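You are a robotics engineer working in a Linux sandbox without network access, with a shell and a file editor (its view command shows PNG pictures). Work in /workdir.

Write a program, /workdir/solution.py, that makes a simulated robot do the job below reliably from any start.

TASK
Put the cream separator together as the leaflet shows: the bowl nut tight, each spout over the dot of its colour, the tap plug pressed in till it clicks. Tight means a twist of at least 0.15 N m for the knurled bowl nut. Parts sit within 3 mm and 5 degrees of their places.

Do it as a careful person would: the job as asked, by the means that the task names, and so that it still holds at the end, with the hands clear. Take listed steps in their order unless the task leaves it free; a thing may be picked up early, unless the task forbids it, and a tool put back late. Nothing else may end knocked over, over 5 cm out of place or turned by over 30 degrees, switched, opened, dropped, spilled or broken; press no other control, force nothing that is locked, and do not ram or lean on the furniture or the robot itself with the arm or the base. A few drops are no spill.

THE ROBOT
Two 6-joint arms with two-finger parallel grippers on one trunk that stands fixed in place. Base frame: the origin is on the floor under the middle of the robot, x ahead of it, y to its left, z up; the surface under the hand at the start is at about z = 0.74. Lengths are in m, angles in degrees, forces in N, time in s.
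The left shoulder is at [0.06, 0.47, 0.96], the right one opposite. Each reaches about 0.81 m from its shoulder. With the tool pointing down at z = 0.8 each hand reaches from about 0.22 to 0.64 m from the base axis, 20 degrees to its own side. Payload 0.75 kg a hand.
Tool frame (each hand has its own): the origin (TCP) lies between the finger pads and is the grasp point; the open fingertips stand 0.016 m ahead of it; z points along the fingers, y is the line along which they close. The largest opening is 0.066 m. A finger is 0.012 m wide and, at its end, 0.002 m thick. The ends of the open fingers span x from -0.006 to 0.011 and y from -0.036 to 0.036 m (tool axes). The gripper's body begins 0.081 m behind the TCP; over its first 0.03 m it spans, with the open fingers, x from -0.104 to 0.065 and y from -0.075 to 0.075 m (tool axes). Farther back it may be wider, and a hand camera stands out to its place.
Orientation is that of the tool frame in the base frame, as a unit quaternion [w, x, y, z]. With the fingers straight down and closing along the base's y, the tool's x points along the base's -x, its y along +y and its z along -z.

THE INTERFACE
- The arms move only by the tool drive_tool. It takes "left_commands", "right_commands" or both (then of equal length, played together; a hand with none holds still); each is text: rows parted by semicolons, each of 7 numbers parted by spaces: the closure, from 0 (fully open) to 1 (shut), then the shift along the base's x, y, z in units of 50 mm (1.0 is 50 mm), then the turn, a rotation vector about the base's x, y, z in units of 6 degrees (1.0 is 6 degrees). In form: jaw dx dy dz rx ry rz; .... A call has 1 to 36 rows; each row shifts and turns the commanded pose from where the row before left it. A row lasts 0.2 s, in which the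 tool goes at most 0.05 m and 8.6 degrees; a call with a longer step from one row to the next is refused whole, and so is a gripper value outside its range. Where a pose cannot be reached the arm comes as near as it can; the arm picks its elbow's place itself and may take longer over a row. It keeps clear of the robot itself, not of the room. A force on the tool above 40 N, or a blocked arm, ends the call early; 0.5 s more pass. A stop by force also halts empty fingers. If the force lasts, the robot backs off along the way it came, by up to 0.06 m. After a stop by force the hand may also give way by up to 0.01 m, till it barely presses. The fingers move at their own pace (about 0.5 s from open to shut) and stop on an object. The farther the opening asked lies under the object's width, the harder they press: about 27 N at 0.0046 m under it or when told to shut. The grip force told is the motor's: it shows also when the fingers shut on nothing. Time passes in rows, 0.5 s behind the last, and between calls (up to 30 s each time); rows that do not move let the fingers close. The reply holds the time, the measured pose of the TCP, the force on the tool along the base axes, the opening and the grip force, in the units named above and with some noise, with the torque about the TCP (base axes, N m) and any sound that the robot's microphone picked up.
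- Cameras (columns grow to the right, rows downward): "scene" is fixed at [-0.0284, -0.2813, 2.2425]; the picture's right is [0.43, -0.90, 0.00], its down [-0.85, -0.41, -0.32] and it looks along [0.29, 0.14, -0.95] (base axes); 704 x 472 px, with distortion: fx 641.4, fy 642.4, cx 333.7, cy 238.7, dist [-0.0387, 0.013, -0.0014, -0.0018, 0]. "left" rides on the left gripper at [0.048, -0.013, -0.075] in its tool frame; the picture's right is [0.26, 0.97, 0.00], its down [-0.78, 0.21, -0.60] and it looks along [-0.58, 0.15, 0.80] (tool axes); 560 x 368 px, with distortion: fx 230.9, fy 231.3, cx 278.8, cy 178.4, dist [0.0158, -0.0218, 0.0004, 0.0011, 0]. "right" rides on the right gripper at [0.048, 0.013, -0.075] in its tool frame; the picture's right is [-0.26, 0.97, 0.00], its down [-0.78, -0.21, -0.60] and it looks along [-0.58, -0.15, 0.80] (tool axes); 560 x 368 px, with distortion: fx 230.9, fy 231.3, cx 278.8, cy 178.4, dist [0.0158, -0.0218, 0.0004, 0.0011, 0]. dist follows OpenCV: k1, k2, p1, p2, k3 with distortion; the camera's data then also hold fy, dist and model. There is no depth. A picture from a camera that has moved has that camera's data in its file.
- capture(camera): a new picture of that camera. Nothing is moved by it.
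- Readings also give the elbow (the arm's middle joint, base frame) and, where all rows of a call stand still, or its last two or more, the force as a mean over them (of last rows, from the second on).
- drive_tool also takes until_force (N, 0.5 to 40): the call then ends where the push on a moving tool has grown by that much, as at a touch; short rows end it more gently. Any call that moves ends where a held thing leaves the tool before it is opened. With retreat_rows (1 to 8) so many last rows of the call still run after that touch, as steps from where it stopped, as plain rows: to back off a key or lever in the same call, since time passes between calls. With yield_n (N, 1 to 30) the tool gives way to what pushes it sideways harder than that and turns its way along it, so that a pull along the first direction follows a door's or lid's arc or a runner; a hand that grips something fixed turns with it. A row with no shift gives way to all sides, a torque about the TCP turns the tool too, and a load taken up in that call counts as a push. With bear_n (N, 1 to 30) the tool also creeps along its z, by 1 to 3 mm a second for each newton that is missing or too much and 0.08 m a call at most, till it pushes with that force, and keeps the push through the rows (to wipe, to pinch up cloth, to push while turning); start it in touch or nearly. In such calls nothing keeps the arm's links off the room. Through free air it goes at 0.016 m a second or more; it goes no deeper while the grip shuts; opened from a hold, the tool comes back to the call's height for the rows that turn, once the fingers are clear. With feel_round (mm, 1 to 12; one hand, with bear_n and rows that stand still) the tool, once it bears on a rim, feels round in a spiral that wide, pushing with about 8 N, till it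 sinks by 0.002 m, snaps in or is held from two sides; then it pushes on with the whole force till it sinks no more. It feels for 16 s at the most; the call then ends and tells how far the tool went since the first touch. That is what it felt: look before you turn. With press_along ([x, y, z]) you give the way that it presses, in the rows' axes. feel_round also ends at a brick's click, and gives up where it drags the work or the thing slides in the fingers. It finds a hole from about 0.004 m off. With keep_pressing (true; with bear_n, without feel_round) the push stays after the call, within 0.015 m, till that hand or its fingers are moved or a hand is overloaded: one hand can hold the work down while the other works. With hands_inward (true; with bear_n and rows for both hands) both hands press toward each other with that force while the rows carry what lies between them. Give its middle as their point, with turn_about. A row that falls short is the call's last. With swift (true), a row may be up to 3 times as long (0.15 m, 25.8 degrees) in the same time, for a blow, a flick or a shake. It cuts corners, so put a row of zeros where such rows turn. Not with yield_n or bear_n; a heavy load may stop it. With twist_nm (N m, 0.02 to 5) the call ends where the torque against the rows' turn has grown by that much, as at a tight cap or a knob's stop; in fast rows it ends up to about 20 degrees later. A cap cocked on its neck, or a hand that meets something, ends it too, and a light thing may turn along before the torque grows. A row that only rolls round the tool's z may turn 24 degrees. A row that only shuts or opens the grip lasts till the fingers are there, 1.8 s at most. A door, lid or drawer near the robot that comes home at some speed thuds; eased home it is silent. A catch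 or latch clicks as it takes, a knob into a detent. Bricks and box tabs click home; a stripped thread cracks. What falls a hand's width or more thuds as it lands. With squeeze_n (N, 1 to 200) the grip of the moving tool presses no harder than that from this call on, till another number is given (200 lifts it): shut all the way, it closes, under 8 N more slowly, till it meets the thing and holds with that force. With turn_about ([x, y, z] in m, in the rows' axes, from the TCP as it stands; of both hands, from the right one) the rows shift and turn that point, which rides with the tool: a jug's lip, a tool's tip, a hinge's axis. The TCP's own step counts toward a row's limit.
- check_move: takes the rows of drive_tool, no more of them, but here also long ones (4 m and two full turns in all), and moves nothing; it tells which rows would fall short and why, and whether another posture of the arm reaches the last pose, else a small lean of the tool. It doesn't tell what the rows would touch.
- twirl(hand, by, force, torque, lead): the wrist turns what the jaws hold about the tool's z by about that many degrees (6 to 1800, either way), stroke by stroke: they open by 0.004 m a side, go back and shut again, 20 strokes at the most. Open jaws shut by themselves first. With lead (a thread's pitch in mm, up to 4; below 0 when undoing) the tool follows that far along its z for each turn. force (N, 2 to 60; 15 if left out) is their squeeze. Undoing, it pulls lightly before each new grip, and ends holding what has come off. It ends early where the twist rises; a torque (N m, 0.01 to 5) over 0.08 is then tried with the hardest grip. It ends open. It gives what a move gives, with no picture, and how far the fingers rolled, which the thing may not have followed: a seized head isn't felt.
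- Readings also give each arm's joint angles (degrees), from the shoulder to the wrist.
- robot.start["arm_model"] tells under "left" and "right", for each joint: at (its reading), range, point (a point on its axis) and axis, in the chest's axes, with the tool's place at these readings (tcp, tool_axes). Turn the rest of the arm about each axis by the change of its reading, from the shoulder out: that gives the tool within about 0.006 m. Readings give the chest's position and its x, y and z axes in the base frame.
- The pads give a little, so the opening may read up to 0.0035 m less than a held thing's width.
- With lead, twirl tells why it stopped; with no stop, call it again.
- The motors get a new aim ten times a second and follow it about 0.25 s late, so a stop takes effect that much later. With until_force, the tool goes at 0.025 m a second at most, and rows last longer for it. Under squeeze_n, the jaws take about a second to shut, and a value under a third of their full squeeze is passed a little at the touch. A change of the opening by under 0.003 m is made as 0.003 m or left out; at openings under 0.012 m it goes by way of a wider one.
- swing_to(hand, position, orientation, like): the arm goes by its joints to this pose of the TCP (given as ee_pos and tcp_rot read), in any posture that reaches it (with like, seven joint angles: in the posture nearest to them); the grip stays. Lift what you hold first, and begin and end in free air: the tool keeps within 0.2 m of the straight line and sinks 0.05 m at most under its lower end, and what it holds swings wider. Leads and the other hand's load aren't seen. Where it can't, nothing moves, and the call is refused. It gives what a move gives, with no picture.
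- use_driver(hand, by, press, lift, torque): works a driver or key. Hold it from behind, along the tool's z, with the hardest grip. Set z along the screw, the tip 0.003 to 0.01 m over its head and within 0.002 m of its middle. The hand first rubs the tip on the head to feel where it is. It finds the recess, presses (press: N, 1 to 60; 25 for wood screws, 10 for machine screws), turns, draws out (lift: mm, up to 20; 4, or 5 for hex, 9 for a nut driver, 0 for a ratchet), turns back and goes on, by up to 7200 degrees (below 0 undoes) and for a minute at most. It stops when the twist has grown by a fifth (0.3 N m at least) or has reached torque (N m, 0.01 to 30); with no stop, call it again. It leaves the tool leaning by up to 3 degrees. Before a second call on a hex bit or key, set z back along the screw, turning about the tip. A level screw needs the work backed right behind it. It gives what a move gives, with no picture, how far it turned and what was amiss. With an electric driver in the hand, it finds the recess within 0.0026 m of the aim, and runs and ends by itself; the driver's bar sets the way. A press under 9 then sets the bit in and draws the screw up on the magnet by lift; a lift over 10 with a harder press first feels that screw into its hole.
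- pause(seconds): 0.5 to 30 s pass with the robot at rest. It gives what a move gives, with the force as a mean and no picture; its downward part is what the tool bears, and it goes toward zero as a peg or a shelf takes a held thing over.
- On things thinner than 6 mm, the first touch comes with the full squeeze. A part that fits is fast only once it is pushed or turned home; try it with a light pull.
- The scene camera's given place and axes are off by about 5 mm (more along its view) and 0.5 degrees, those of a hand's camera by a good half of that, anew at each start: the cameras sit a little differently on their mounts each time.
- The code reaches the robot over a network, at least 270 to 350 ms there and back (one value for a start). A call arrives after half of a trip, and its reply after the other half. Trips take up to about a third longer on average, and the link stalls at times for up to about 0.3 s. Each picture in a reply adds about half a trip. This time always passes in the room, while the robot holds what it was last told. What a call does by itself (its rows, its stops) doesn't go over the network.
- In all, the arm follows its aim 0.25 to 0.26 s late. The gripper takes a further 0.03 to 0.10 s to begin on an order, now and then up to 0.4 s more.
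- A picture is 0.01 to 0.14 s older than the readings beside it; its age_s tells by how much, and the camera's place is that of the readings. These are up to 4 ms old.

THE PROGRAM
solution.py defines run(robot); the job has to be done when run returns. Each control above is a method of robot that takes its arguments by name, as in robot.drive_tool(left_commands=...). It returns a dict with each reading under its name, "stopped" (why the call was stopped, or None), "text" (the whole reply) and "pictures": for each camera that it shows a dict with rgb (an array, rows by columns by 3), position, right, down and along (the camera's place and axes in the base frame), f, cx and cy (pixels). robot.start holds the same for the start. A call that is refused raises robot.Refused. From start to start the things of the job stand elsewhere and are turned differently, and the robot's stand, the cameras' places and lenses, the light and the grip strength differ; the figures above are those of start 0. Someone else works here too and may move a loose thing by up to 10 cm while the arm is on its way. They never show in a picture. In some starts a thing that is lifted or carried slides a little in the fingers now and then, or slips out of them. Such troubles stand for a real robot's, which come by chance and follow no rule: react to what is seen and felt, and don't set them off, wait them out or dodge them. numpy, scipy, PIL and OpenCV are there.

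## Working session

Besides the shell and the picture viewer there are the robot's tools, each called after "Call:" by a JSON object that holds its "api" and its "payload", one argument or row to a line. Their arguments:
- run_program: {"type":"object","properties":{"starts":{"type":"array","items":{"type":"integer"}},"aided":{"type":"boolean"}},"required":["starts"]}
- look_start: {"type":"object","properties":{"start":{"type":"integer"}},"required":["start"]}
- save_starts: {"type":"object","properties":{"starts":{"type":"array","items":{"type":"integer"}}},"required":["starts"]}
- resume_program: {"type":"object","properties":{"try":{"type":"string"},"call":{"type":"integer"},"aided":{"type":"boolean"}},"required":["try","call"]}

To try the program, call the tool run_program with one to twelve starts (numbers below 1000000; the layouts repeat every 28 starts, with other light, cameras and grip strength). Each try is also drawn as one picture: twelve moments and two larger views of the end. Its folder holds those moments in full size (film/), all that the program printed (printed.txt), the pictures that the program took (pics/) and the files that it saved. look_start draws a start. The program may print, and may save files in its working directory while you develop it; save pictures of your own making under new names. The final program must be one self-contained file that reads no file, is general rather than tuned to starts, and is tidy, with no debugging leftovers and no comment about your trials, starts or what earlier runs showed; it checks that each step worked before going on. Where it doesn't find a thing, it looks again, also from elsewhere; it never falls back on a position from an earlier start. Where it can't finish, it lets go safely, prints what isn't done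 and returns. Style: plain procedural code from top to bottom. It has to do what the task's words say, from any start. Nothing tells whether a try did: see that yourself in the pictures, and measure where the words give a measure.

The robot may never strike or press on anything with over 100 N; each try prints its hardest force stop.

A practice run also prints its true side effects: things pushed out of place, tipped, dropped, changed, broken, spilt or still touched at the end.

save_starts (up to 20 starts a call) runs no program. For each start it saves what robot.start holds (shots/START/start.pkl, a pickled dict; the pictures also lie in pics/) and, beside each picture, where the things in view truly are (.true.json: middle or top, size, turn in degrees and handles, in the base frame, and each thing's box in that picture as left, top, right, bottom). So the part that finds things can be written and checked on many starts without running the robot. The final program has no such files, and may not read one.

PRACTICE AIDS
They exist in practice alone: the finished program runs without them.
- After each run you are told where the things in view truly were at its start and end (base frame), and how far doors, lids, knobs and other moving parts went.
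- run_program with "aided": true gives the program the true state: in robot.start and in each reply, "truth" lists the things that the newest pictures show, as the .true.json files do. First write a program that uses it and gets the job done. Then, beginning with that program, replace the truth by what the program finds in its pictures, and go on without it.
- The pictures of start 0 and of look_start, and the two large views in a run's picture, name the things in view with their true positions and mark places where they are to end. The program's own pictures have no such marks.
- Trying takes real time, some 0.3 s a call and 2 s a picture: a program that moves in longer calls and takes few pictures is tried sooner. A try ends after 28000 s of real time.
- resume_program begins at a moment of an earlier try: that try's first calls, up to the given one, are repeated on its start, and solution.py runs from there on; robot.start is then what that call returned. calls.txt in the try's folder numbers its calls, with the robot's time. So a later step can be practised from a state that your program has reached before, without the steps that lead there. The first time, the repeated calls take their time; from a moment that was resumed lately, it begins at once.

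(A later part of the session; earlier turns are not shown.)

```bash
cd /workdir; cat src/h_plan.py src/i_survey.py src/n_job.py src/z_run.py
```

```text
# ---------------------------------------------------------------- choosing grips

# Where a part is held (radius, height) and how far along the pads; the opening to come with, to hold and to let go, in mm;
# how far the fingers may lean from the part's axis, in degrees; and whether they pinch it by its end faces.
# A part's later grips are makeshifts.
Grip = collections.namedtuple('Grip', 'radius height along opening width release tilts endwise', defaults=[range(0, 66, 5), False])
DISC_GRIPS = [Grip(0, 1.5, 10, 66, 59, 66), Grip(0, 1.5, 14.5, 66, 59, 66, range(0, 26, 5))]
GRIPS = {'base': [Grip(0, 52, 4, 46, 15.6, 30)], 'ring': [Grip(32.4, height, 11.5, 17, 5.3, 12.8) for height in (6.5, 9)],
         'disc': DISC_GRIPS, 'top disc': DISC_GRIPS, 'hood': [Grip(0, 62, 10, 58, 32.4, 46)], 'nut': [Grip(0, 8, 11, 52, 28.4, 42)],
         'blue spout': [Grip(48.9, 54, 11, 26, 6.2, 28)], 'yellow spout': [Grip(48.9, 41, -2.5, 26, 6.2, 28)],
         'chamber': [Grip(48.9, 45, -2.5, 26, 6.2, 28)], 'float': [Grip(0, 21, 10, 34, 13.8, 26, range(0, 41, 5)), Grip(0, 21, 10, 34, 13.8, 26, (45, 50, 55))],
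         'tank': [Grip(78.1, 77, -4.5, 24, 3.8, 26)],
         'plug': [Grip(0, 73, 9, 40, 23.4, 37, range(30, 151, 10)), Grip(0, 43, 12, 36, 10.1, 24, range(50, 151, 10)),
                  Grip(0, 73, 21, 36, 18.3, 30, (80, 90, 100), True), Grip(0, 16, 13, 36, 15.2, 27, range(40, 151, 10)),
                  Grip(0, 73, 12.5, 35, 23.4, 35, range(20, 151, 10))]}
PAD_X = 3.3 * MM
TURNS = [frame(R=about_z(angle)) for angle in np.arange(0, 360, 15) * DEG]


def pad_point(grip):
    return np.array([PAD_X, 0, grip.along * MM])


def grip_pose(grip, tilt, side=1):
    """The tool's pose in a part's frame."""
    R = leaning(0, tilt * DEG) @ about_z(grip.endwise * np.pi / 2)
    return frame(np.array([0, side * grip.radius, grip.height]) * MM - R @ pad_point(grip), R)


def backed(T, distance):
    return shifted(T, -distance * T[:3, 2])


def posture_cost(q):
    if not within_limits(q):
        return np.inf
    stretch = (0.29 / np.sin((q[2] - ELBOW_BEND) / 2)) ** 2
    q = q / DEG
    return stretch + (max(35 - q[4], 0) / 20) ** 2 + (q[3] / 130) ** 4 + (q[5] / 150) ** 4 + (q[4] / 125) ** 8


def visit_costs(hand, skip, poses, rise, width):
    """How awkward it is to come to each pose along the fingers and to go up from it."""
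    costs, stops, forearms = np.zeros(len(poses)), [], []
    for index, T in enumerate(poses):
        joints = []
        for stop in (T, backed(T, 0.05), shifted(T, rise * UP)):
            if costs[index] < np.inf:
                joints.append(readings_for(hand, stop) if T[2, 2] < 0.2 else None)
                costs[index] = max(costs[index], posture_cost(joints[-1]))
        if costs[index] < np.inf:
            stops += [T, backed(T, 0.02), backed(T, 0.05), shifted(T, rise / 2 * UP), shifted(T, rise * UP)]
            forearms.append(forearm_pose(hand, joints[0]))
    if stops:
        room = gaps(stops, hand_balls(width), skip).reshape(len(forearms), -1).min(1)
        room = np.minimum(room, gaps(forearms, FOREARM_BALLS, skip) - 10 * MM)
        costs[costs < np.inf] += np.where(room > -2 * MM, 2 * np.exp(-np.maximum(room, -0.01) / (4 * MM)), np.inf)
    return costs


def all_holds(kind):
    """Every way of holding a part, each with the tool's poses all round the part's axis."""
    holds = []
    for (rank, grip), hand in itertools.product(enumerate(GRIPS[kind]), SIDE):
        for tilt, sign, side in itertools.product(grip.tilts, (1, -1), (1, -1) if grip.radius else (1,)):
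            extra = 0.5 * rank if kind == 'plug' else 1.5 * rank + ((sign * tilt - 25) / 35) ** 2
            holds.append({'hand': hand, 'grip': grip, 'poses': [way @ grip_pose(grip, sign * tilt, side) for way in TURNS],
                          'costs': np.full(len(TURNS), extra), 'cost': extra})
            holds[-1]['tilt'] = sign * tilt  #dbg
    return holds


def with_costs(name, hold, role, poses, costs):
    """Adds a visit to a hold. A round part can be picked and placed from different sides, a spout cannot."""
    if name not in DOTS:
        return dict(hold, cost=hold['cost'] + costs.min(), **{role: poses[costs.argmin()]})
    costs = hold['costs'] + costs
    return dict(hold, costs=costs, cost=costs.min(), pick=poses[costs.argmin()], place=poses[costs.argmin()])


def picking(name, holds, start, limit=np.inf):
    """Those holds that can take a part from a pose, the best first. The plug may be gripped askew; grips that have missed are shunned."""
    able = []
    for hold in (hold for hold in holds if hold['cost'] < limit):
        grip, slender = hold['grip'], name == 'plug' and hold['grip'].height < 60
        skews = np.array([0, -20, 20, -40, 40, -55, 55] if slender else [0, -15, 15] if name == 'plug' else [0])
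        swings = [frame(grip.height * MM * UP, turn(skew * DEG * start[2, :3])) @ frame(-grip.height * MM * UP) for skew in skews]
        poses = np.array([swing @ T for swing in swings for T in hold['poses']])
        costs = visit_costs(hold['hand'], [] if slender else [name], start @ poses, 0.005 if name == 'plug' else 0.05, grip.opening * MM)
        costs += np.repeat(skews / (35 if slender else 18), len(TURNS)) ** 2
        for T in STATE['missed']:
            costs += 2 * np.exp(-4 * np.square((start @ poses - T) * [1, 1, 1, 30]).sum((1, 2)))
        if name == 'plug' and costs.min() < np.inf:
            room = gaps(start @ poses, np.r_[hand_balls(grip.width * MM), hand_balls((grip.width + grip.opening) / 2 * MM)], [name])
            costs += np.where(room > -2 * MM, 0.5 * np.exp(-np.maximum(room, -0.01) / (2 * MM)), np.inf)
        able.append(with_costs(name, hold, 'pick', poses, costs))
    return sorted((hold for hold in able if hold['cost'] < limit), key=lambda hold: hold['cost'])


def placing(name, holds, goal, rise, limit=np.inf):
    """Those holds that can bring a part down to a goal from so high, the best first."""
    able = [with_costs(name, hold, 'place', hold['poses'],
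                       visit_costs(hold['hand'], [name], [goal @ T for T in hold['poses']], rise, hold['grip'].release * MM))
            for hold in holds if hold['cost'] < limit]
    return sorted((hold for hold in able if hold['cost'] < limit), key=lambda hold: hold['cost'])


# ---------------------------------------------------------------- looking round

SURVEY = ((0.27, 0.13, -5), (0.39, 0.13, 0), (0.47, 0.15, 10), (0.5, 0.42, 0), (0.38, 0.42, 0), (0.27, 0.42, -5))
SEARCH_ORDER = ['stand', 'blue spout', 'yellow spout', 'ring', 'top disc', 'tank', 'chamber'] + DISCS + ['hood', 'base', 'float', 'nut', 'holder']


def coverage(view, spots):
    """Which places of a grid over the table lie well within a view."""
    points = carry(invert(camera_pose(view)), spots.reshape(-1, 3))
    shown = np.linalg.norm(points, axis=1) < 0.42
    shown[shown] = uncovered(view, None, points[shown])
    return cv2.blur(shown.reshape(spots.shape[:2]).astype(np.float32), (3, 3)) ** 3


def search(name, views=()):
    """Looks for a thing from one place after another, each time where most shows of what is still unseen."""
    spots, views = table_grid(0.03, 0.01), list(views)
    chances = np.exp(-(np.linalg.norm(spots - pose_of(name)[:3, 3], axis=-1) / 0.13) ** 2) + 0.02
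    for view in views:
        chances *= 1 - 0.8 * coverage(view, spots)
    lookouts = []
    for hand, x, y, azimuth in itertools.product(SIDE, (0.27, 0.38, 0.49, 0.58), (-0.05, 0.1, 0.25, 0.42), (-70, -10, 50)):
        for z in (1.0, 1.12):
            T = frame([x, y * SIDE[hand], z], leaning(azimuth * SIDE[hand] * DEG, 5 * DEG))
            q = readings_for(hand, T)
            if posture_cost(q) < 5 and arm_room(hand, [q])[0] > 0.03:
                lookouts.append((hand, T, coverage(blank_view(hand, q), spots)))
                break
    for _ in range(10):
        hand, T, shown = lookouts.pop(int(np.argmax([(chances * lookout[2]).sum() for lookout in lookouts])))
        make_way(hand, [T])
        ARMS[hand]['jaw'] = 0.0
        travel(hand, T)
        views.append(photograph(hand))
        track_neighbours(views[-1])
        note('search', name, hand, T[:3, 3] / MM)  #dbg
        if find(views, name, 0.52, True):
            note('found', name, pose_of(name)[:3, 3] / MM)  #dbg
            return True
        chances *= 1 - 0.8 * shown
    return False


def find_dots(views):
    """Turns the stand's frame to where its two coloured dots show."""
    yaws, votes = np.arange(-180, 180, 0.25) * DEG, 0
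    patch = np.array([[x, y, 0] for x in range(-9, 10, 2) for y in range(-9, 10, 2) if np.hypot(x, y) < 9.3]) * MM
    for view in witnesses(views, 'stand'):
        let_wander(view['hand'], view['q'])
        fit = fit_pose(view, 'stand')
        for name in DOTS if fit and fit['quality'] > 0.5 else ():
            points = np.concatenate([carry(fit['T'], (DOTS[name] + patch) @ about_z(yaw).T) for yaw in yaws])
            shares = pixel_values(tint_map(view, TINT[name]), project(view, points)).reshape(len(yaws), -1).mean(1)
            middles = carry(fit['T'], [about_z(yaw) @ DOTS[name] for yaw in yaws])
            votes += (shares * uncovered(view, 'stand', middles) * ~blocked('stand', fit['T'], middles)) ** 4
    demand(np.max(votes) > 0.3, 'the dots are nowhere to be seen')
    note('dots', float(yaws[np.argmax(votes)] / DEG), float(np.max(votes)))  #dbg
    THINGS['stand']['T'] = THINGS['stand']['T'] @ frame(R=about_z(yaws[np.argmax(votes)]))


def find_all(views):
    """Finds first what is plain to see and then, where that leaves room, the rest."""
    for name in SEARCH_ORDER + ['plug']:
        believe(name, frame([0.43, 0, TABLE]), np.zeros(6), kind='disc' if name in DISCS else name)
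        THINGS[name]['lost'] = True
    demand(find(views, 'stand', 0.45) or search('stand', views), 'the stand is nowhere to be seen')
    find_leaflet(views)
    for least, name in itertools.product((0.6, 0.5), SEARCH_ORDER):
        if not known(name):
            find(views, name, least)
            note('find', name, least, known(name), pose_of(name)[:3, 3] / MM)  #dbg


def survey():
    """Photographs the whole table with both hands and finds every part."""
    views = []
    for hand in ('right', 'left'):
        park(other_hand(hand))
        for x, y, tilt in SURVEY:
            travel(hand, frame([x, y * SIDE[hand], 1.0], leaning(0, tilt * DEG)))
            views.append(photograph(hand))
    learn_table_colour(views)
    find_all(views)
    for name in SEARCH_ORDER:
        if not known(name) and name != 'holder':
            demand(search(name, views), 'the %s is nowhere to be seen' % name)
    find_dots(views)
    find_leaflet(views)
    note_rack()
    demand(find_plug(views) or search('plug', views), 'the plug is nowhere to be seen')


# ---------------------------------------------------------------- the job

def find_missing():
    for name in missing():
        demand(search(name), 'the %s is nowhere to be seen' % name)


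def fit_part(name):
    """One try at bringing a part home from where it is."""
    if (name not in THINGS or THINGS[name]['parent'] == 'stand') and inspect(name):
        return
    find_missing()
    if not mounted(name):
        bring_within_reach(name)
    plans = picking(name, homing(name), pose_of(name))
    demand(plans, 'no hand can bring it home')
    plan = plans[0]
    note('plan', name, plan['hand'], int(plan['tilt']), plan['cost'])  #dbg
    forget_load(name)
    take(name, plan)
    if name == 'plug':
        STATE['heard'] = ''
    put(name, plan)
    let_go(name, 'stand')
    demand(inspect(name, (other_hand(plan['hand']), plan['hand'])), 'it does not sit right')
    if name == 'hood':
        for inner in filter(mounted, DISCS + ['top disc', 'ring']):
            del THINGS[inner]


def forget_load(name):
    """The float rides in the chamber and the plug in the tank; they are looked for again when those are back."""
    load = {'chamber': 'float', 'tank': 'plug'}.get(name)
    if load in THINGS and THINGS[load]['parent'] == 'stand':
        del THINGS[load]


def take_off(name):
    """Takes a cup off the machine and back to its place on the table."""
    forget_load(name)
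    goal = THINGS[name]['origin']
    plans = placing(name, picking(name, all_holds(name), pose_of(name)), goal, 0.05)
    demand(plans, 'no hand can take off the ' + name)
    note('take off', name, plans[0]['hand'], plans[0]['cost'])  #dbg
    move_aside(name, dict(plans[0], goal=goal))


def mend_stack(fitted):
    """Where a cup has jumped out of its seat, takes off what lies on it and builds up again."""
    cups = [name for name in CUPS if name in fitted]
    on_machine = lambda name: THINGS[name]['parent'] == 'stand'
    if not cups or on_machine(cups[-1]) and inspect(cups[-1]):
        return
    first = next((name for name in cups if not (on_machine(name) and inspect(name))), cups[-1])
    note('MEND from', first)  #dbg
    upper = list(filter(on_machine, CUPS[CUPS.index(first) + 1:]))
    for name in upper:
        inspect(name)
    for name in filter(mounted, reversed(upper)):
        take_off(name)
    for name in fitted[fitted.index(first):]:
        fit_part(name)


def lay_out_plug():
    """The cups will be in the way later, so a plug that lies badly is moved before they go on."""
    find_missing()
    bring_within_reach('plug')


def draw_back(hand):
    """Opens an empty hand a little and takes it out of any tight place."""
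    if arm_room(hand, [ARMS[hand]['q']])[0] < 15 * MM or ARMS[hand]['jaw'] == 1:
        set_jaw(hand, max(ARMS[hand]['width'] + 0.012, 0.02))
        T = tool_pose(hand)
        ways = [line(hand, goal, 0.008) for goal in (backed(T, 0.06), shifted(T, 0.06 * UP))]
        move(hand, max(filter(None, ways), key=lambda way: np.minimum(arm_room(hand, way), 10 * MM).mean(), default=None))


def free_hands():
    """Empties the hands after a try that went wrong."""
    for hand in SIDE:
        relax(hand)
    for hand in sorted(SIDE, key=lambda hand: -tool_pose(hand)[2, 3]):
        name = held_by(hand)
        if name and holds(hand, THINGS[name]['grip']):
            put_back(name)
            continue
        if name:
            over_machine = np.linalg.norm((pose_of(name) - pose_of('stand'))[:2, 3]) < 0.04
            adopt(name, 'stand' if over_machine else None)
            THINGS[name]['lost'] = True
        draw_back(hand)


def persist(step, names, fitted):
    """Does a step; where that goes wrong, it frees the hands, sees to the parts fitted so far and tries again."""
    for attempt in range(6):
        try:
            if attempt:
                free_hands()
                mend_stack(fitted)
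            return step(*names)
        except Exception as error:
            trouble = error
            import traceback; note('TROUBLE', step.__name__, names, str(error), '' if isinstance(error, RuntimeError) else traceback.format_exc()); print(step.__name__, *names, error)  #dbg
            photograph('left'); photograph('right')  #dbg
    raise trouble


def steps():
    """The job in the leaflet's order: what each step is to achieve, the step and its part."""
    for name in SEATS:
        if name == 'blue spout':
            yield 'bring the plug within reach', lay_out_plug, ()
        yield 'fit the ' + name, fit_part, (name,)
        if name == 'nut':
            yield 'tighten the nut', tighten, ()
        if name == 'plug':
            yield 'press in the plug', press_plug, ()
        if name in DOTS or name == 'plug':
            yield 'set the spouts over their dots', set_spouts, ()


def run(robot):
    start_up(robot)
    to_do, fitted = [('find the parts', survey, ())] + list(steps()), []
    try:
        while to_do:
            _, step, names = to_do[0]
            persist(step, names, fitted)
            fitted += names
            to_do.pop(0)
    except Exception as trouble:
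        print('Stopped: %s. Not done: %s.' % (trouble, ', '.join(dict.fromkeys(aim for aim, _, _ in to_do))))
    for clear_away, arguments in (free_hands, ()), (park, ('right',)), (park, ('left',)):
        try:
            clear_away(*arguments)
        except Exception as trouble:
            print('The hands may not be clear: %s.' % trouble)
```

```bash
cd /workdir; cat src/k_handle.py
```

```text
# ---------------------------------------------------------------- taking and setting down


def adopt(name, parent):
    believe(name, invert(pose_of(parent)) @ pose_of(name), np.zeros(6), parent)


def holds(hand, grip):
    return 0.3 * grip.width < ARMS[hand]['width'] / MM < grip.width + 3


def sight(hand, name):
    """Measures how the part lies in the hand, and what shows of the machine behind it."""
    thing, view = THINGS[name], photograph(hand)
    pad = pad_point(thing['grip'])
    before = thing['T']  #dbg
    demand(holds(hand, thing['grip']), 'it has slipped out')
    loosen(name, np.r_[np.full(3, 0.7 * MM), np.full(3, 1 * DEG)], pad)
    fit = fit_pose(view, name)
    if fit is not None and fit['quality'] > 0.9 * thing['clarity'] and fit['surprise'] < 20:
        fit = accept(view, name, fit, 0.45)
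    else:
        fit = hunt(view, name, pad, 0.45, 3, 8 if name == 'plug' else 4)
    demand(fit, 'it does not show in the hand')
    thing['clarity'] = fit['quality']
    fits = [track(view, other) for other in tower()]
    note('sight', name, fit['quality'], 'moved', difference(thing['T'], before) / np.repeat([MM, DEG], 3), [f and round(float(f['quality']), 2) for f in fits], 'w', ARMS[hand]['width'] / MM)  #dbg


def missing():
    return [name for name in SEATS if name in THINGS and THINGS[name]['lost']]


def track_lying_plug(view):
    """Measures the plug as it rests on the table or the plate; it may have rolled, and its white end tells its way round."""
    head, axis, trials = carry(pose_of('plug'), 60 * MM * UP), pose_of('plug')[:3, 2], []
    centres = [(head - 19 * MM * about_z(swing) @ axis, swing) for swing in np.arange(-24, 25, 6) * DEG]
    for centre, swing in centres + [(footprint('plug')[0], np.pi)]:
        T = lying_plug(centre, np.arctan2(axis[1], axis[0]) + swing)
        for _ in range(2):
            believe('plug', T, loose_spread('plug', 4))
            fit = fit_pose(view, 'plug')
            if fit:
                step = STATE['P'] @ predict(view, 'plug')[1].T @ fit['pull']
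                T = nudged(T, step[THINGS['plug']['slot']])
                T = lying_plug(carry(T, 41 * MM * UP), np.arctan2(T[1, 2], T[0, 2]))
        shaft, knob = (carry(fit['T'], np.outer(np.linspace(*span, 12), UP) * MM) if fit else np.ones((1, 3)) for span in ((2, 60), (67, 79)))
        white = [pixel_values(tint_map(view, 'white'), project(view, points)).mean() for points in (shaft, knob)]
        trials.append((fit['quality'] + 0.2 * (white[0] - white[1]) - 0.02 * abs(swing) if fit else 0, T))
    note('plug ways', [round(float(t[0]), 2) for t in trials])  #dbg
    believe('plug', max(trials, key=lambda trial: trial[0])[1], loose_spread('plug', 3))
    return track(view, 'plug', 0.36)


def look_at(hand, name):
    """Measures a part that is about to be gripped, or finds it gone."""
    view = photograph(hand)
    track_neighbours(view, name)
    loosen(name, loose_spread(THINGS[name]['kind'], 2))
    before = pose_of(name)  #dbg
    fit = track_lying_plug(view) if name == 'plug' and not mounted(name) else track(view, name)
    note('take look', name, fit and fit['quality'], difference(pose_of(name), before) / np.repeat([MM, DEG], 3))  #dbg
    THINGS[name]['lost'] = not fit
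    demand(not missing(), 'a part is no longer where it was')


def draw_out(hand, rise):
    """Lifts what the hand holds a little and moves it sideways, where something overhangs it."""
    balls, parts, best = moving_balls(hand), np.linspace(0, 1, 6)[:, None], (-np.inf, None, None)
    slides = [np.zeros(3)] + [size * way[:3, 0] for size in (0.02, 0.04, 0.06) for way in TURNS[::2]]
    for lift, slide in itertools.product((14 * MM, 7 * MM), slides):
        T = shifted(tool_pose(hand), lift * UP)
        poses = [shifted(T, shift) for shift in np.r_[parts * slide, slide + parts[1:] * (rise - lift) * UP]]
        if all(within_limits(readings_for(hand, pose)) for pose in poses):
            merit = np.minimum(gaps(poses, balls), 4 * MM).sum() - 0.12 * np.linalg.norm(slide)
            best = max(best, (merit, slide, T), key=lambda choice: choice[0])
    _, slide, T = best
    if np.any(slide):
        note('draw out', slide / MM, (T[2, 3] - tool_pose(hand)[2, 3]) / MM)  #dbg
        glide(hand, T, 0.006)
        settle(hand, T, FINGERTIP, 4 * MM, 2 * MM)
        glide(hand, shifted(T, slide), 0.006)


def take(name, plan):
    """Looks at a part from near by, grips it and lifts it."""
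    hand, grip, thing = plan['hand'], plan['grip'], THINGS[name]
    pad, T = pad_point(grip), pose_of(name) @ plan['pick']
    loose = not mounted(name)
    rise = 0.05 if loose else (SEATS[name].clear - SEATS[name].home) * MM
    ARMS[hand]['jaw'] = 1 - grip.opening * MM / OPENING
    make_way(hand, [backed(T, 0.055), T, shifted(T, rise * UP)])
    travel(hand, backed(T, 0.055))
    look_at(hand, name)
    glide(hand, backed(pose_of(name) @ plan['pick'], 0.025))
    look_at(hand, name)
    T = pose_of(name) @ plan['pick']
    demand(gaps([T], hand_balls(grip.opening * MM), [name])[0] > -3.5 * MM, 'there is no room for the fingers')
    STATE['missed'].append(T)
    settle(hand, backed(T, 0.025), pad, 2.5 * MM, 4 * MM)
    glide(hand, T, 0.008)
    settle(hand, T, pad, 1.3 * MM, 1.3 * MM)
    amiss = carry(T, pad) - carry(tool_pose(hand), pad)  #dbg
    if name == 'plug':
        set_jaw(hand, 0, 6)
        note('soft close', ARMS[hand]['width'] / MM, ARMS[hand]['squeeze'])  #dbg
        demand(ARMS[hand]['width'] < (grip.width + 9) * MM, 'the fingers are held up')
    set_jaw(hand, 0)
    note('closed', amiss / MM, 'after', (carry(T, pad) - carry(tool_pose(hand), pad)) / MM, 'width', ARMS[hand]['width'] / MM, ARMS[hand]['squeeze'])  #dbg
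    thing.update(grip=grip, clarity=np.inf, origin=pose_of(name) if loose else thing['origin'])
    adopt(name, hand)
    demand(holds(hand, grip), 'the grip missed it')
    STATE['missed'].pop()
    gripped = carry(plan['pick'], pad)
    place = carry(thing['T'], gripped) * [1, 0, 1]
    if name == 'plug' and ARMS[hand]['width'] < (grip.width + 0.5) * MM:
        axis = thing['T'][:3, 2]
        square = axis * ([0, 1, 0] if grip.endwise else [1, 0, 1])
        swing = np.cross(axis, square / np.linalg.norm(square))
        thing['T'][:3, :3] = turn(swing / np.sinc(np.arcsin(np.linalg.norm(swing)) / np.pi)) @ thing['T'][:3, :3]
    thing['T'][:3, 3] = place - thing['T'][:3, :3] @ gripped
    if name in DOTS:
        loosen_turn(name, 4 * DEG, pad)
        loosen_turn(name, 3 * DEG, thing['T'][:3, 3])
    if name == 'plug' and loose:
        draw_out(hand, rise)
    glide(hand, shifted(tool_pose(hand), rise * UP), 0.01)


def tool_for(name, goal, place):
    """The tool's pose that brings the held part to a goal, about as planned."""
    in_hand = THINGS[name]['T']
    M = place[:3, :3] @ in_hand[:3, :3]
    yaw = 0 if name in DOTS else np.arctan2(M[1, 0] - M[0, 1], M[0, 0] + M[1, 1])
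    return goal @ frame(R=about_z(yaw)) @ invert(in_hand)


def sink(hand, T):
    """Goes down slowly to a pose, making up for any sideways error first."""
    level = shifted(T, (tool_pose(hand)[2, 3] - T[2, 3]) * UP)
    move(hand, line(hand, level)[-1:] + line(hand, T, 0.004, level), free=False)


def way_off(name, T, parent):
    """Where the hand goes when it has let go at a pose: back along its fingers, or from a rim up till it is clear."""
    rise = max(45, (SEATS[name].clear - SEATS[name].release) * (parent == 'stand')) * MM
    return shifted(T, rise * UP) if THINGS[name]['grip'].radius else backed(T, 0.05)


def let_go(name, parent):
    hand = THINGS[name]['parent']
    adopt(name, parent)
    set_jaw(hand, THINGS[name]['grip'].release * MM)
    glide(hand, way_off(name, tool_pose(hand), parent), 0.01)


def put(name, plan):
    """Brings the held part over the machine and lowers it. Where it meets an edge, it goes up, is aimed afresh and pushed a little harder."""
    hand, grip, seat = plan['hand'], plan['grip'], SEATS[name]
    watcher = other_hand(hand)
    over = lambda height: tool_for(name, seat_of(name, height), plan['place'])
    sight(hand, name)
    make_way(hand, [over(seat.clear + 6)])
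    travel(hand, over(seat.clear + 6))
    sight(hand, name)
    busy = [over(height) for height in np.linspace(seat.release, seat.clear, 5)] + [way_off(name, over(seat.release), 'stand')]
    face_seat(watcher, name, busy)
    watch(watcher, name)
    if seat.clear - seat.entry > 25:
        glide(hand, over(seat.clear))
    if name in DOTS:
        glide(hand, over(seat.entry + 12))
        seek_pipe([watcher], name)
        face_seat(watcher, name, busy)
    for attempt in range(10):
        firmer = min(attempt, 4)
        first = max(seat.entry - 4 - firmer, seat.release)
        glide(hand, over(seat.entry + 4), 0.008)
        if name == 'plug' and not attempt:
            set_jaw(hand, 0, 4)
            note('soft', ARMS[hand]['width'] / MM, ARMS[hand]['squeeze'])  #dbg
        if attempt % 3 == 0 or name == 'plug':
            sight(hand, name)
        watch(watcher, name)
        for height in np.linspace(first, seat.release, int(np.ceil((first - seat.release) / 12)) + 1):
            sink(hand, over(height))
            note('down to', height - seat.home, difference(pose_of(name), seat_of(name))[:3] / MM, STATE['reply'][hand + '_contact_force'])  #dbg
            if misfit(name)[1] + seat.home > height + 2.5 + firmer / 2:
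                break
        demand(holds(hand, grip), 'it has slipped out')
        if name == 'plug':
            sight(hand, name)
        loosen(name, np.r_[np.full(3, 0.4 * MM), np.full(3, 0.7 * DEG)], pad_point(grip))
        watch(watcher, name)
        off, above, tilt, turned = misfit(name)
        fingers_free = name != 'ring' or above + seat.home > seat.release - 1.3
        if above + seat.home < seat.release + 2.5 and fingers_free and off < seat.slack and tilt < 3 and abs(turned) < 2 + attempt:
            return
    raise RuntimeError('it does not go in')


def set_down(name, goal, place):
    """Sets the held part down on the table."""
    hand = THINGS[name]['parent']
    over = lambda height: tool_for(name, shifted(goal, height * UP), place)
    make_way(hand, [over(0.05), over(0)])
    travel(hand, over(0.05))
    track_neighbours(photograph(hand))
    glide(hand, over(8 * MM))
    sink(hand, over(0))
    relax(hand)
    let_go(name, None)
    believe(name, goal, loose_spread(THINGS[name]['kind'], 3))


def put_back(name):
    """Takes the held part up and to its place on the table or, if there is no room or no way there, to an empty one."""
    thing = THINGS[name]
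    hand, off = thing['parent'], pose_of(name)[:3, 3] - seat_of(name, SEATS[name].clear + 6)[:3, 3]
    if np.hypot(*off[:2]) < 0.03 and off[2] < 0:
        glide(hand, shifted(tool_pose(hand), -off[2] * UP), 0.008)
    places = [way @ invert(thing['T']) for way in (TURNS[:1] if name in DOTS else TURNS)]
    goals = [thing['origin']] + resting_places(name) + [thing['origin']]
    for number, goal in enumerate(goals, 1):
        costs = visit_costs(hand, [name], [goal @ place for place in places], 0.05, thing['grip'].release * MM)
        over = shifted(goal @ places[costs.argmin()], 0.05 * UP)
        if (costs.min() < np.inf or number == len(goals)) and readings_for(hand, over) is not None:
            make_way(hand, [over])
            if arch(hand, readings_for(hand, over), 300)[1] < 20 * MM:
                note('put back', name, number, costs.min())  #dbg
                return set_down(name, goal, places[costs.argmin()])
    raise RuntimeError('there is no place to set down the ' + name)


def foreseen(name, plan, *arguments):
    """Makes a plan for a part as things will stand when all that goes before it is home."""
    earlier = list(SEATS)[:list(SEATS).index(name)]
    waiting = {other: THINGS[other]['T'] for other in earlier if known(other) and not mounted(other)}
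    for other in waiting:
        THINGS[other]['T'] = seat_of(other)
    holds = plan(name, *arguments)
    for other, T in waiting.items():
        THINGS[other]['T'] = T
    return holds


def homing(name):
    """The holds that can bring a part home. The plug takes no makeshift there."""
    seat, kind = SEATS[name], THINGS[name]['kind']
    able = [hold for hold in all_holds(kind) if kind != 'plug' or hold['grip'] is GRIPS[kind][0]]
    return placing(name, able, seat_of(name, seat.release), (seat.clear - seat.release) * MM)


def free_spots(name):
    """Empty places on the table, first those that both hands reach best."""
    spots = table_grid(0.02).reshape(-1, 3)
    spots = spots[(spots[:, 0] > 0.245) & (np.abs(spots - pose_of('stand')[:3, 3]) < [0.22, 0.4, 1]).all(1)]
    radius = 0.055 if name == 'plug' else 0.125 if name in DOTS else footprint(name)[1] + 0.015
    angles = np.arange(16) * np.pi / 8
    probes = np.concatenate([np.c_[r * np.cos(angles), r * np.sin(angles), np.full(16, z), np.zeros(16)]
                             for r in (0.1 * radius, 0.55 * radius, radius) for z in (0.006, 0.03, 0.06)])
    spots = spots[gaps([frame(spot) for spot in spots], probes, [name]) > 5.5 * MM]
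    chosen = []
    for spot in sorted(spots, key=lambda spot: max(np.linalg.norm(spot - shoulder(hand)) for hand in SIDE)):
        if all(np.linalg.norm(spot - other) > 0.055 for other in chosen):
            chosen.append(spot)
    return chosen


def resting_places(name):
    """Poses in which a part could be left on the table, or on the rack where it came from."""
    goals = [THINGS[name]['origin']] if THINGS[name]['kind'] in RACK_LEVEL and 'origin' in THINGS[name] else []
    for spot, yaw in itertools.product(free_spots(name), np.arange(6) * np.pi / 3 if name == 'plug' or name in DOTS else [0]):
        goals.append(lying_plug(spot, yaw) if name == 'plug' else frame(spot, about_z(yaw)))
    return goals


def plan_relay(name, homeward, limit):
    """A move to a place on the table from which a part goes home more easily, if there is one."""
    picks, best = picking(name, all_holds(THINGS[name]['kind']), pose_of(name)), None
    for goal in resting_places(name) if picks else ():
        onward = foreseen(name, picking, homeward, goal, limit - picks[0]['cost'] / 2 - 0.5)
        moves = onward and placing(name, picks, goal, 0.05, 2 * (limit - onward[0]['cost']))
        if moves:
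            best, limit = dict(moves[0], goal=goal), onward[0]['cost'] + moves[0]['cost'] / 2
            best['onward'] = onward[0]['cost'], onward[0]['hand'][0], onward[0]['tilt']  #dbg
    return best


def move_aside(name, plan):
    take(name, plan)
    THINGS[name]['origin'] = plan['goal']
    sight(plan['hand'], name)
    put_back(name)


def bring_within_reach(name):
    """Moves a part to another place on the table if it is hard to bring home from where it lies."""
    homeward = foreseen(name, homing)
    direct = min((hold['cost'] for hold in foreseen(name, picking, homeward, pose_of(name))), default=np.inf)
    plan = homeward and direct > homeward[0]['cost'] + 3 and plan_relay(name, homeward, direct - 1)
    if plan:
        note('relay', name, plan['hand'], plan['tilt'], GRIPS[THINGS[name]['kind']].index(plan['grip']), plan['cost'], plan['onward'], plan['goal'][:3, 3] / MM)  #dbg
        move_aside(name, plan)
```

```bash
cd /workdir; cat src/f_find.py
```

```text
# ---------------------------------------------------------------- finding things

RACK_LEVEL = {'ring': 18 * MM, 'disc': 19 * MM, 'top disc': 19 * MM}
TINT = {'stand': 'red', 'ring': 'red', 'blue spout': 'blue', 'yellow spout': 'yellow', 'top disc': 'yellow', 'nut': 'yellow',
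        'disc': 'metal', 'base': 'metal', 'hood': 'metal', 'chamber': 'metal', 'tank': 'metal', 'float': 'white',
        'plug': 'white', 'holder': 'wood'}
DISCS = ['disc %d' % number for number in range(1, 7)]


def table_grid(pitch, height=0.0):
    x, y = np.meshgrid(np.arange(0.17, 0.82, pitch), np.arange(-0.76, 0.76, pitch), indexing='ij')
    return np.stack([x, y, np.full_like(x, TABLE + height)], -1)


def to_pixels(view, points):
    return project(view, carry(invert(camera_pose(view)), points))


def hues(rgb):
    rgb = rgb.astype(np.float32) + 8
    return np.stack([np.log(rgb[..., 1] / rgb[..., 0]), np.log(rgb[..., 2] / rgb[..., 0]), np.log(rgb.max(-1))], -1)


def learn_table_colour(views):
    """Colours are judged against the table's, which undoes each camera's cast and the light's."""
    for hand, arm in ARMS.items():
        samples = []
        for view in views:
            if view['hand'] == hand:
                at = to_pixels(view, table_grid(0.01)[6:-14, 15:-15].reshape(-1, 3))
                samples.append(pixel_values(view['rgb'], at[pixel_values(view['clear'], at) > 0]))
        arm['table colour'] = np.median(hues(np.concatenate(samples)), 0)


def tint_map(view, tint):
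    if tint not in view:
        green, blue, bright = np.moveaxis(hues(cv2.GaussianBlur(view['rgb'], (0, 0), 0.7)) - ARMS[view['hand']]['table colour'], -1, 0)
        view[tint] = (view['clear'] * {
            'red': (green < -0.45) & (bright > -1.2),
            'blue': (green > 0.4) & (blue > 1.2),
            'yellow': (green > -0.3) & (blue < 2.3 * np.clip(green, 0, 0.3) - 0.25) & (bright > -0.5),
            'metal': (green > 0.05) & (blue > 0.2) & (blue < 1.0) & (bright > -0.9),
            'white': (green > 0.12) & (blue > 0.35) & (blue < 1.1) & (bright > -0.15),
            'wood': (np.abs(green) < 0.25) & (blue > -0.35) & (blue < 0.35),
            'pale': (green > 0.1) & (blue > 0.35) & (blue < 1.1) & (bright > -0.7),
            'black': (green > -0.25) * np.clip(-2 * bright - 0.8, 0, 1)}[tint]).astype(np.float32)
    return view[tint]


def tint_share(view, name, T):
    kind = THINGS[name]['kind']
    points = surface_points(kind, T)
    points = points[uncovered(view, name, points)]
    return pixel_values(tint_map(view, TINT[kind]), project(view, points)).mean() if len(points) else 0.0


def accept(view, name, fit, least):
    """Takes a fit into the filter if it is a good one."""
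    good = fit is not None and (fit['shown'] > 0.25 or fit['count'] > 60) and fit['quality'] > least and fit['surprise'] < 30
    record('fit', name, fit and {k: v for k, v in fit.items()}, good)  #dbg
    if good:
        absorb(view, name, fit)
    return fit if good else None


def track(view, name, least=0.45, limit=60):
    return accept(view, name, fit_pose(view, name, limit=limit), least)


def track_neighbours(view, skip=None):
    """Sharpens the arm's calibration on the things round about, and notes those that are plainly gone."""
    camera = camera_pose(view)[:3, 3]
    distances = {name: np.linalg.norm(pose_of(name, view)[:3, 3] - camera) for name, thing in THINGS.items()
                 if not thing['lost'] and thing['parent'] is None and name != skip}
    for name in sorted(distances, key=distances.get):
        fit = fit_pose(view, name) if distances[name] < 0.3 else None
        if fit and not accept(view, name, fit, 0.55) and name != 'stand':
            THINGS[name]['lost'] = fit['shown'] > 0.8 and fit['count'] > 40 and fit['quality'] < 0.26
            if THINGS[name]['lost']: note('gone', name, fit['quality'])  #dbg


def upright_candidates(view, kind, level):
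    """Places on the table where a thing of this kind may stand, with their scores, best first."""
    room, tint = invert(camera_pose(view)), tint_map(view, TINT[kind])
    outline = SHAPES[kind][0]['outline']
    middle = outline[:, 1].max() / 2
    tiles = table_grid(0.05, level).reshape(-1, 3)
    near = cv2.blur(tint, (41, 41))
    inside = carry(room, tiles + middle * UP)
    tiles = tiles[(pixel_values(near, project(view, inside)) > 0.01) & (np.linalg.norm(inside, axis=1) < 0.5) & (inside[:, 2] > 0.05)]
    offsets = np.stack(np.meshgrid(*[np.arange(-25, 26, 1.0) * MM] * 2, [0]), -1).reshape(-1, 3)
    found = []
    for tile in tiles:
        T = room @ frame(tile)
        points, tangents = visible_edges(view, kind, T, max(3.0, outline[:, 0].max() / (7 * MM)), 1)
        at, normals = edge_pixels(view, T, points, tangents)
        skin = project(view, surface_points(kind, T))
        centres = project(view, carry(T, offsets + middle * UP))
        shifts = np.rint(centres - centres[len(centres) // 2]).astype(int)
        reach = min(np.abs(shifts).max(), 50)
        share = sum_over_shifts([tint] * len(skin), skin, reach) / len(skin)
        if share.max() > 0.25:
            scores = cv2.dilate(match_scores(view, at, normals, reach), np.ones((2, 2))) * np.minimum(share / 0.4, 1)
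            scores = pixel_values(scores, shifts + reach)
            found.append((scores.max(), frame(tile + offsets[scores.argmax()])))
    return sorted(found, key=lambda candidate: -candidate[0])


def ground(points):
    """The height of what a thing would lie on at these places: the table or the stand's plate."""
    x, y, _ = np.moveaxis(carry(invert(pose_of('stand')), points), -1, 0) / MM
    return TABLE + PLATE[2][1] * MM * ((x > PLATE[0][0]) & (x < PLATE[0][1]) & (np.abs(y) < PLATE[1][1]))


def lying_plug(centre, yaw):
    """The plug's pose as it rests there with its head toward the yaw: its weight as low as the ground lets it be."""
    along, radius = np.array([[0, 8, 16, 26, 36, 46, 56, 64, 70, 76, 81], [4.4, 4.4, 7.6, 5, 5, 5, 5, 11.7, 11.7, 11.7, 11.7]]) * MM
    lowest = ground(centre + np.outer(along - 41 * MM, about_z(yaw)[:, 0])) + radius
    slopes = np.arange(-0.1, 0.3, 0.005)
    heights = (lowest - np.outer(slopes, along - 55 * MM)).max(1)
    slope = slopes[heights.argmin()]
    R = about_z(yaw) @ about_y(np.pi / 2 - slope)
    return frame(np.r_[centre[:2], heights.min() - 14 * MM * slope] - 41 * MM * R[:, 2], R)


def table_maps(views, grid, wanted):
    """The pictures merged on a grid over the table: how pale and how black each place is, and how well it shows."""
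    sums = np.zeros((3,) + wanted.shape, np.float32)
    for view in views:
        points = carry(invert(camera_pose(view)), grid)
        distances = np.linalg.norm(points, axis=-1)
        shown = wanted & (distances < 0.48)
        shown[shown] = uncovered(view, None, points[shown])
        at = project(view, points).astype(np.float32)
        tints = [cv2.remap(tint_map(view, tint), at[..., 0], at[..., 1], cv2.INTER_LINEAR) for tint in ('pale', 'black')]
        sums += np.array(tints + [np.ones(shown.shape)]) * shown * (0.25 / distances) ** 2
    return sums / (sums[2] + 0.1)


def stencil(reach, pitch, yaw):
    """Distances along and across a direction from the middle of a square of grid places, in mm."""
    x, y = np.mgrid[-reach:reach + 1, -reach:reach + 1] * pitch
    return x * np.cos(yaw) + y * np.sin(yaw), np.abs(y * np.cos(yaw) - x * np.sin(yaw))


def share(image, part):
    return cv2.filter2D(image, -1, part / part.sum())


def find_leaflet(views):
    """The leaflet is an obstacle. Its foot shows behind the stand as a pale strip with bare table before it and at both ends."""
    STATE['leaflet'], grid, best = [], table_grid(5 * MM), 0.25
    pale, _, seen = table_maps(views, grid, grid[..., 0] > pose_of('stand')[0, 3])
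    for yaw in np.arange(-20, 21, 2) * DEG:
        along, across = stencil(50, 5, yaw)
        strip, before = (along > 0) & (along < 25), (along > -25) & (along < 0) & (across < 210)
        scores = share(pale, strip & (across < 210)) * share(seen - pale, before) - 0.2 * share(pale, strip & (np.abs(across - 228) < 12))
        scores *= grid[..., 0] > pose_of('stand')[0, 3] + PLATE[0][1] * MM
        if scores.max() > best:
            best, foot = scores.max(), frame(grid.reshape(-1, 3)[scores.argmax()], about_z(yaw) @ about_y(12 * DEG))
            STATE['leaflet'] = [box(foot, (-3, 60), (-215, 215), (0, 330))]
    note('leaflet', float(best), STATE['leaflet'] and (foot[:3, 3] - pose_of('stand')[:3, 3]) / MM)  #dbg


def find_plug(views):
    """Searches the table and the stand's plate for a pale stick with a black end."""
    grid, best = table_grid(2.5 * MM), 0.6
    grid[..., 2] = cv2.blur(ground(grid), (17, 17)) + 9 * MM
    bare = (np.abs(grid - pose_of('stand')[:3, 3] - [0.1, 0, 0]) < [0.29, 0.55, 1]).all(-1)
    for back, half in STATE['rack']:
        bare &= (np.abs(carry(back, grid)) > half + 4 * MM)[..., :2].any(-1)
    for back, half in STATE['leaflet']:
        bare &= (np.abs(carry(back, grid) - [0.16, 0, 0]) > [0.15, half[1] + 0.07, 1]).any(-1)
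    pale, black, seen = table_maps(views, grid, bare)
    for yaw in np.arange(0, 360, 7.5) * DEG:
        along, across = stencil(22, 2.5, yaw)
        shaft, head = (along > -40) & (along < 21) & (across < 3.5), (np.abs(along - 32) < 8) & (across < 9)
        beside = (along > -52) & (along < 21) & (across < 14) & ((across > 9) | (along < -44))
        stick = np.maximum(share(pale, shaft) - 1.5 * share(pale, beside), 0) / (0.25 + 0.75 * share(seen, shaft))
        scores = np.sqrt(stick * np.maximum(share(black - pale, head) + 0.15, 0) / (0.4 + 0.75 * share(seen, head)))
        if scores.max() > best:
            best = scores.max()
            believe('plug', lying_plug(grid.reshape(-1, 3)[scores.argmax()], yaw), loose_spread('plug', 3))
    note('plug score', float(best), footprint('plug')[0] / MM, pose_of('plug')[:3, 2])  #dbg
    return known('plug')


def pipe_yaw(view, name, T, limit):
    """How far a spout's pipe has swung from the pose T, by where its colour shows round the cup, and how surely."""
    yaws, seen = np.arange(-limit, limit, 2) * DEG, invert(camera_pose(view)) @ T
    axis = carry(SHAPES[name][1]['place'], np.outer(np.arange(62, 114, 4) * MM, UP))
    points = np.concatenate([axis @ about_z(yaw).T for yaw in yaws])
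    free = uncovered(view, name, carry(seen, points)) & ~hidden(points, invert(seen)[:3, 3], SHAPES[name][0]['outline'] * 1.06)
    coloured = pixel_values(tint_map(view, TINT[name]), project(view, carry(seen, points))) * free
    shares = coloured.reshape(len(yaws), -1).sum(1) / (free.reshape(len(yaws), -1).sum(1) + 3)
    shares = np.convolve(shares, [0.1, 0.25, 0.3, 0.25, 0.1], 'same')
    return yaws[shares.argmax()], shares.max()


def footprint(name):
    """Where a thing's middle is, and how far round that nothing else can stand."""
    kind = THINGS[name]['kind']
    if kind == 'plug':
        return carry(pose_of(name), 41 * MM * UP), 8 * MM
    return pose_of(name)[:3, 3], SHAPES[kind][0]['outline'][:, 0].max()


def crowded(name):
    centre, radius = footprint(name)
    others = [footprint(other) for other, thing in THINGS.items() if other != name and not thing['lost'] and thing['parent'] is None]
    return any(np.linalg.norm((centre - middle)[:2]) < 0.8 * (radius + size) for middle, size in others)


def loose_spread(kind, sideways, disturbed=False):
    """How far a thing may be from where it is supposed to stand."""
    if kind == 'plug':
        return spread_of(sideways, 0.7, 1.2, 8)
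    yaw = 3 if kind in DOTS else 0
    return spread_of(sideways, 4, 4, yaw) if disturbed else spread_of(sideways, 0.5 if kind in RACK_LEVEL else 0.2, 0.3, yaw)


def likeness(view, name, limit):
    """How well a picture shows a thing near where it is believed to be, with the fit; None if it would not show."""
    let_wander(view['hand'], view['q'])
    fit = fit_pose(view, name, limit=limit)
    if fit is None or fit['shown'] < 0.27:
        return None
    return fit['quality'] * min(fit['shown'] + 0.55, 1) * min(tint_share(view, name, fit['T']) / 0.35, 1) * (fit['surprise'] < 30), fit


def witnesses(views, name):
    """The pictures that were taken near a thing, the nearest first."""
    distances = [np.linalg.norm(camera_pose(view)[:3, 3] - pose_of(name)[:3, 3]) for view in views]
    return [views[index] for index in np.argsort(distances) if distances[index] < 0.48]


def try_candidate(views, name, T, view, disturbed):
    """How well the pictures agree that a thing stands at this pose, and the pose made better."""
    kind = THINGS[name]['kind']
    believe(name, T, loose_spread(kind, 30, disturbed))
    if crowded(name):
        return None
    if name in DOTS:
        yaw, sureness = pipe_yaw(view, name, T, 184)
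        believe(name, T @ frame(R=about_z(yaw)), loose_spread(kind, 30, disturbed))
        if sureness < 0.35:
            return None
    merit, fit = likeness(view, name, 5) or (0, None)
    if merit < 0.4:
        return 0, T
    step = STATE['P'] @ predict(view, name)[1].T @ fit['pull']
    T, merits = nudged(THINGS[name]['T'], step[THINGS[name]['slot']]), [merit]
    believe(name, T, loose_spread(kind, 2, disturbed))
    for other in witnesses([other for other in views if other is not view], name):
        if len(merits) < 4:
            merits += (likeness(other, name, 60) or ())[:1]
    merits = sorted(merits)[-3:]
    return (sum(merits) + 0.2) / (len(merits) + 0.5), T


def find(views, name, least, disturbed=False):
    """Searches the pictures for a thing, or the newest of them for one that is not where it should be."""
    if name == 'plug':
        return find_plug(views)
    thing, candidates = THINGS[name], []
    kind, last = thing['kind'], pose_of(name)
    for view, level in itertools.product(views[-1:] if disturbed else views, {RACK_LEVEL.get(kind, 0.0)} | ({0.0} if disturbed else set())):
        candidates += [(score, T, view) for score, T in upright_candidates(view, kind, level) if score > 0.07]
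    tried = []
    for _, T, view in sorted(candidates, key=lambda candidate: -candidate[0]):
        repeats = [merit for merit, other, _ in tried if np.linalg.norm(other[:3, 3] - T[:3, 3]) < 0.015]
        result = None if len(repeats) > 3 or any(repeats) else try_candidate(views, name, T, view, disturbed)
        if result:
            tried.append((*result, view))
            if result[0] > 0.7 or len(tried) == 24:
                break
    merit, T, view = max(tried, key=lambda trial: trial[0], default=(0, None, None))
    record('find', name, [(round(t[0], 2), t[1][:2, 3].round(3)) for t in tried])  #dbg
    believe(name, T if merit > least else last, loose_spread(kind, 30, disturbed))
    thing['lost'] = merit <= least
    if merit > least:
        for other in [view] + witnesses([other for other in views if other is not view], name):
            let_wander(other['hand'], other['q'])
            track(other, name, 0.5, 5 if other is view else 60)
    return merit > least
```

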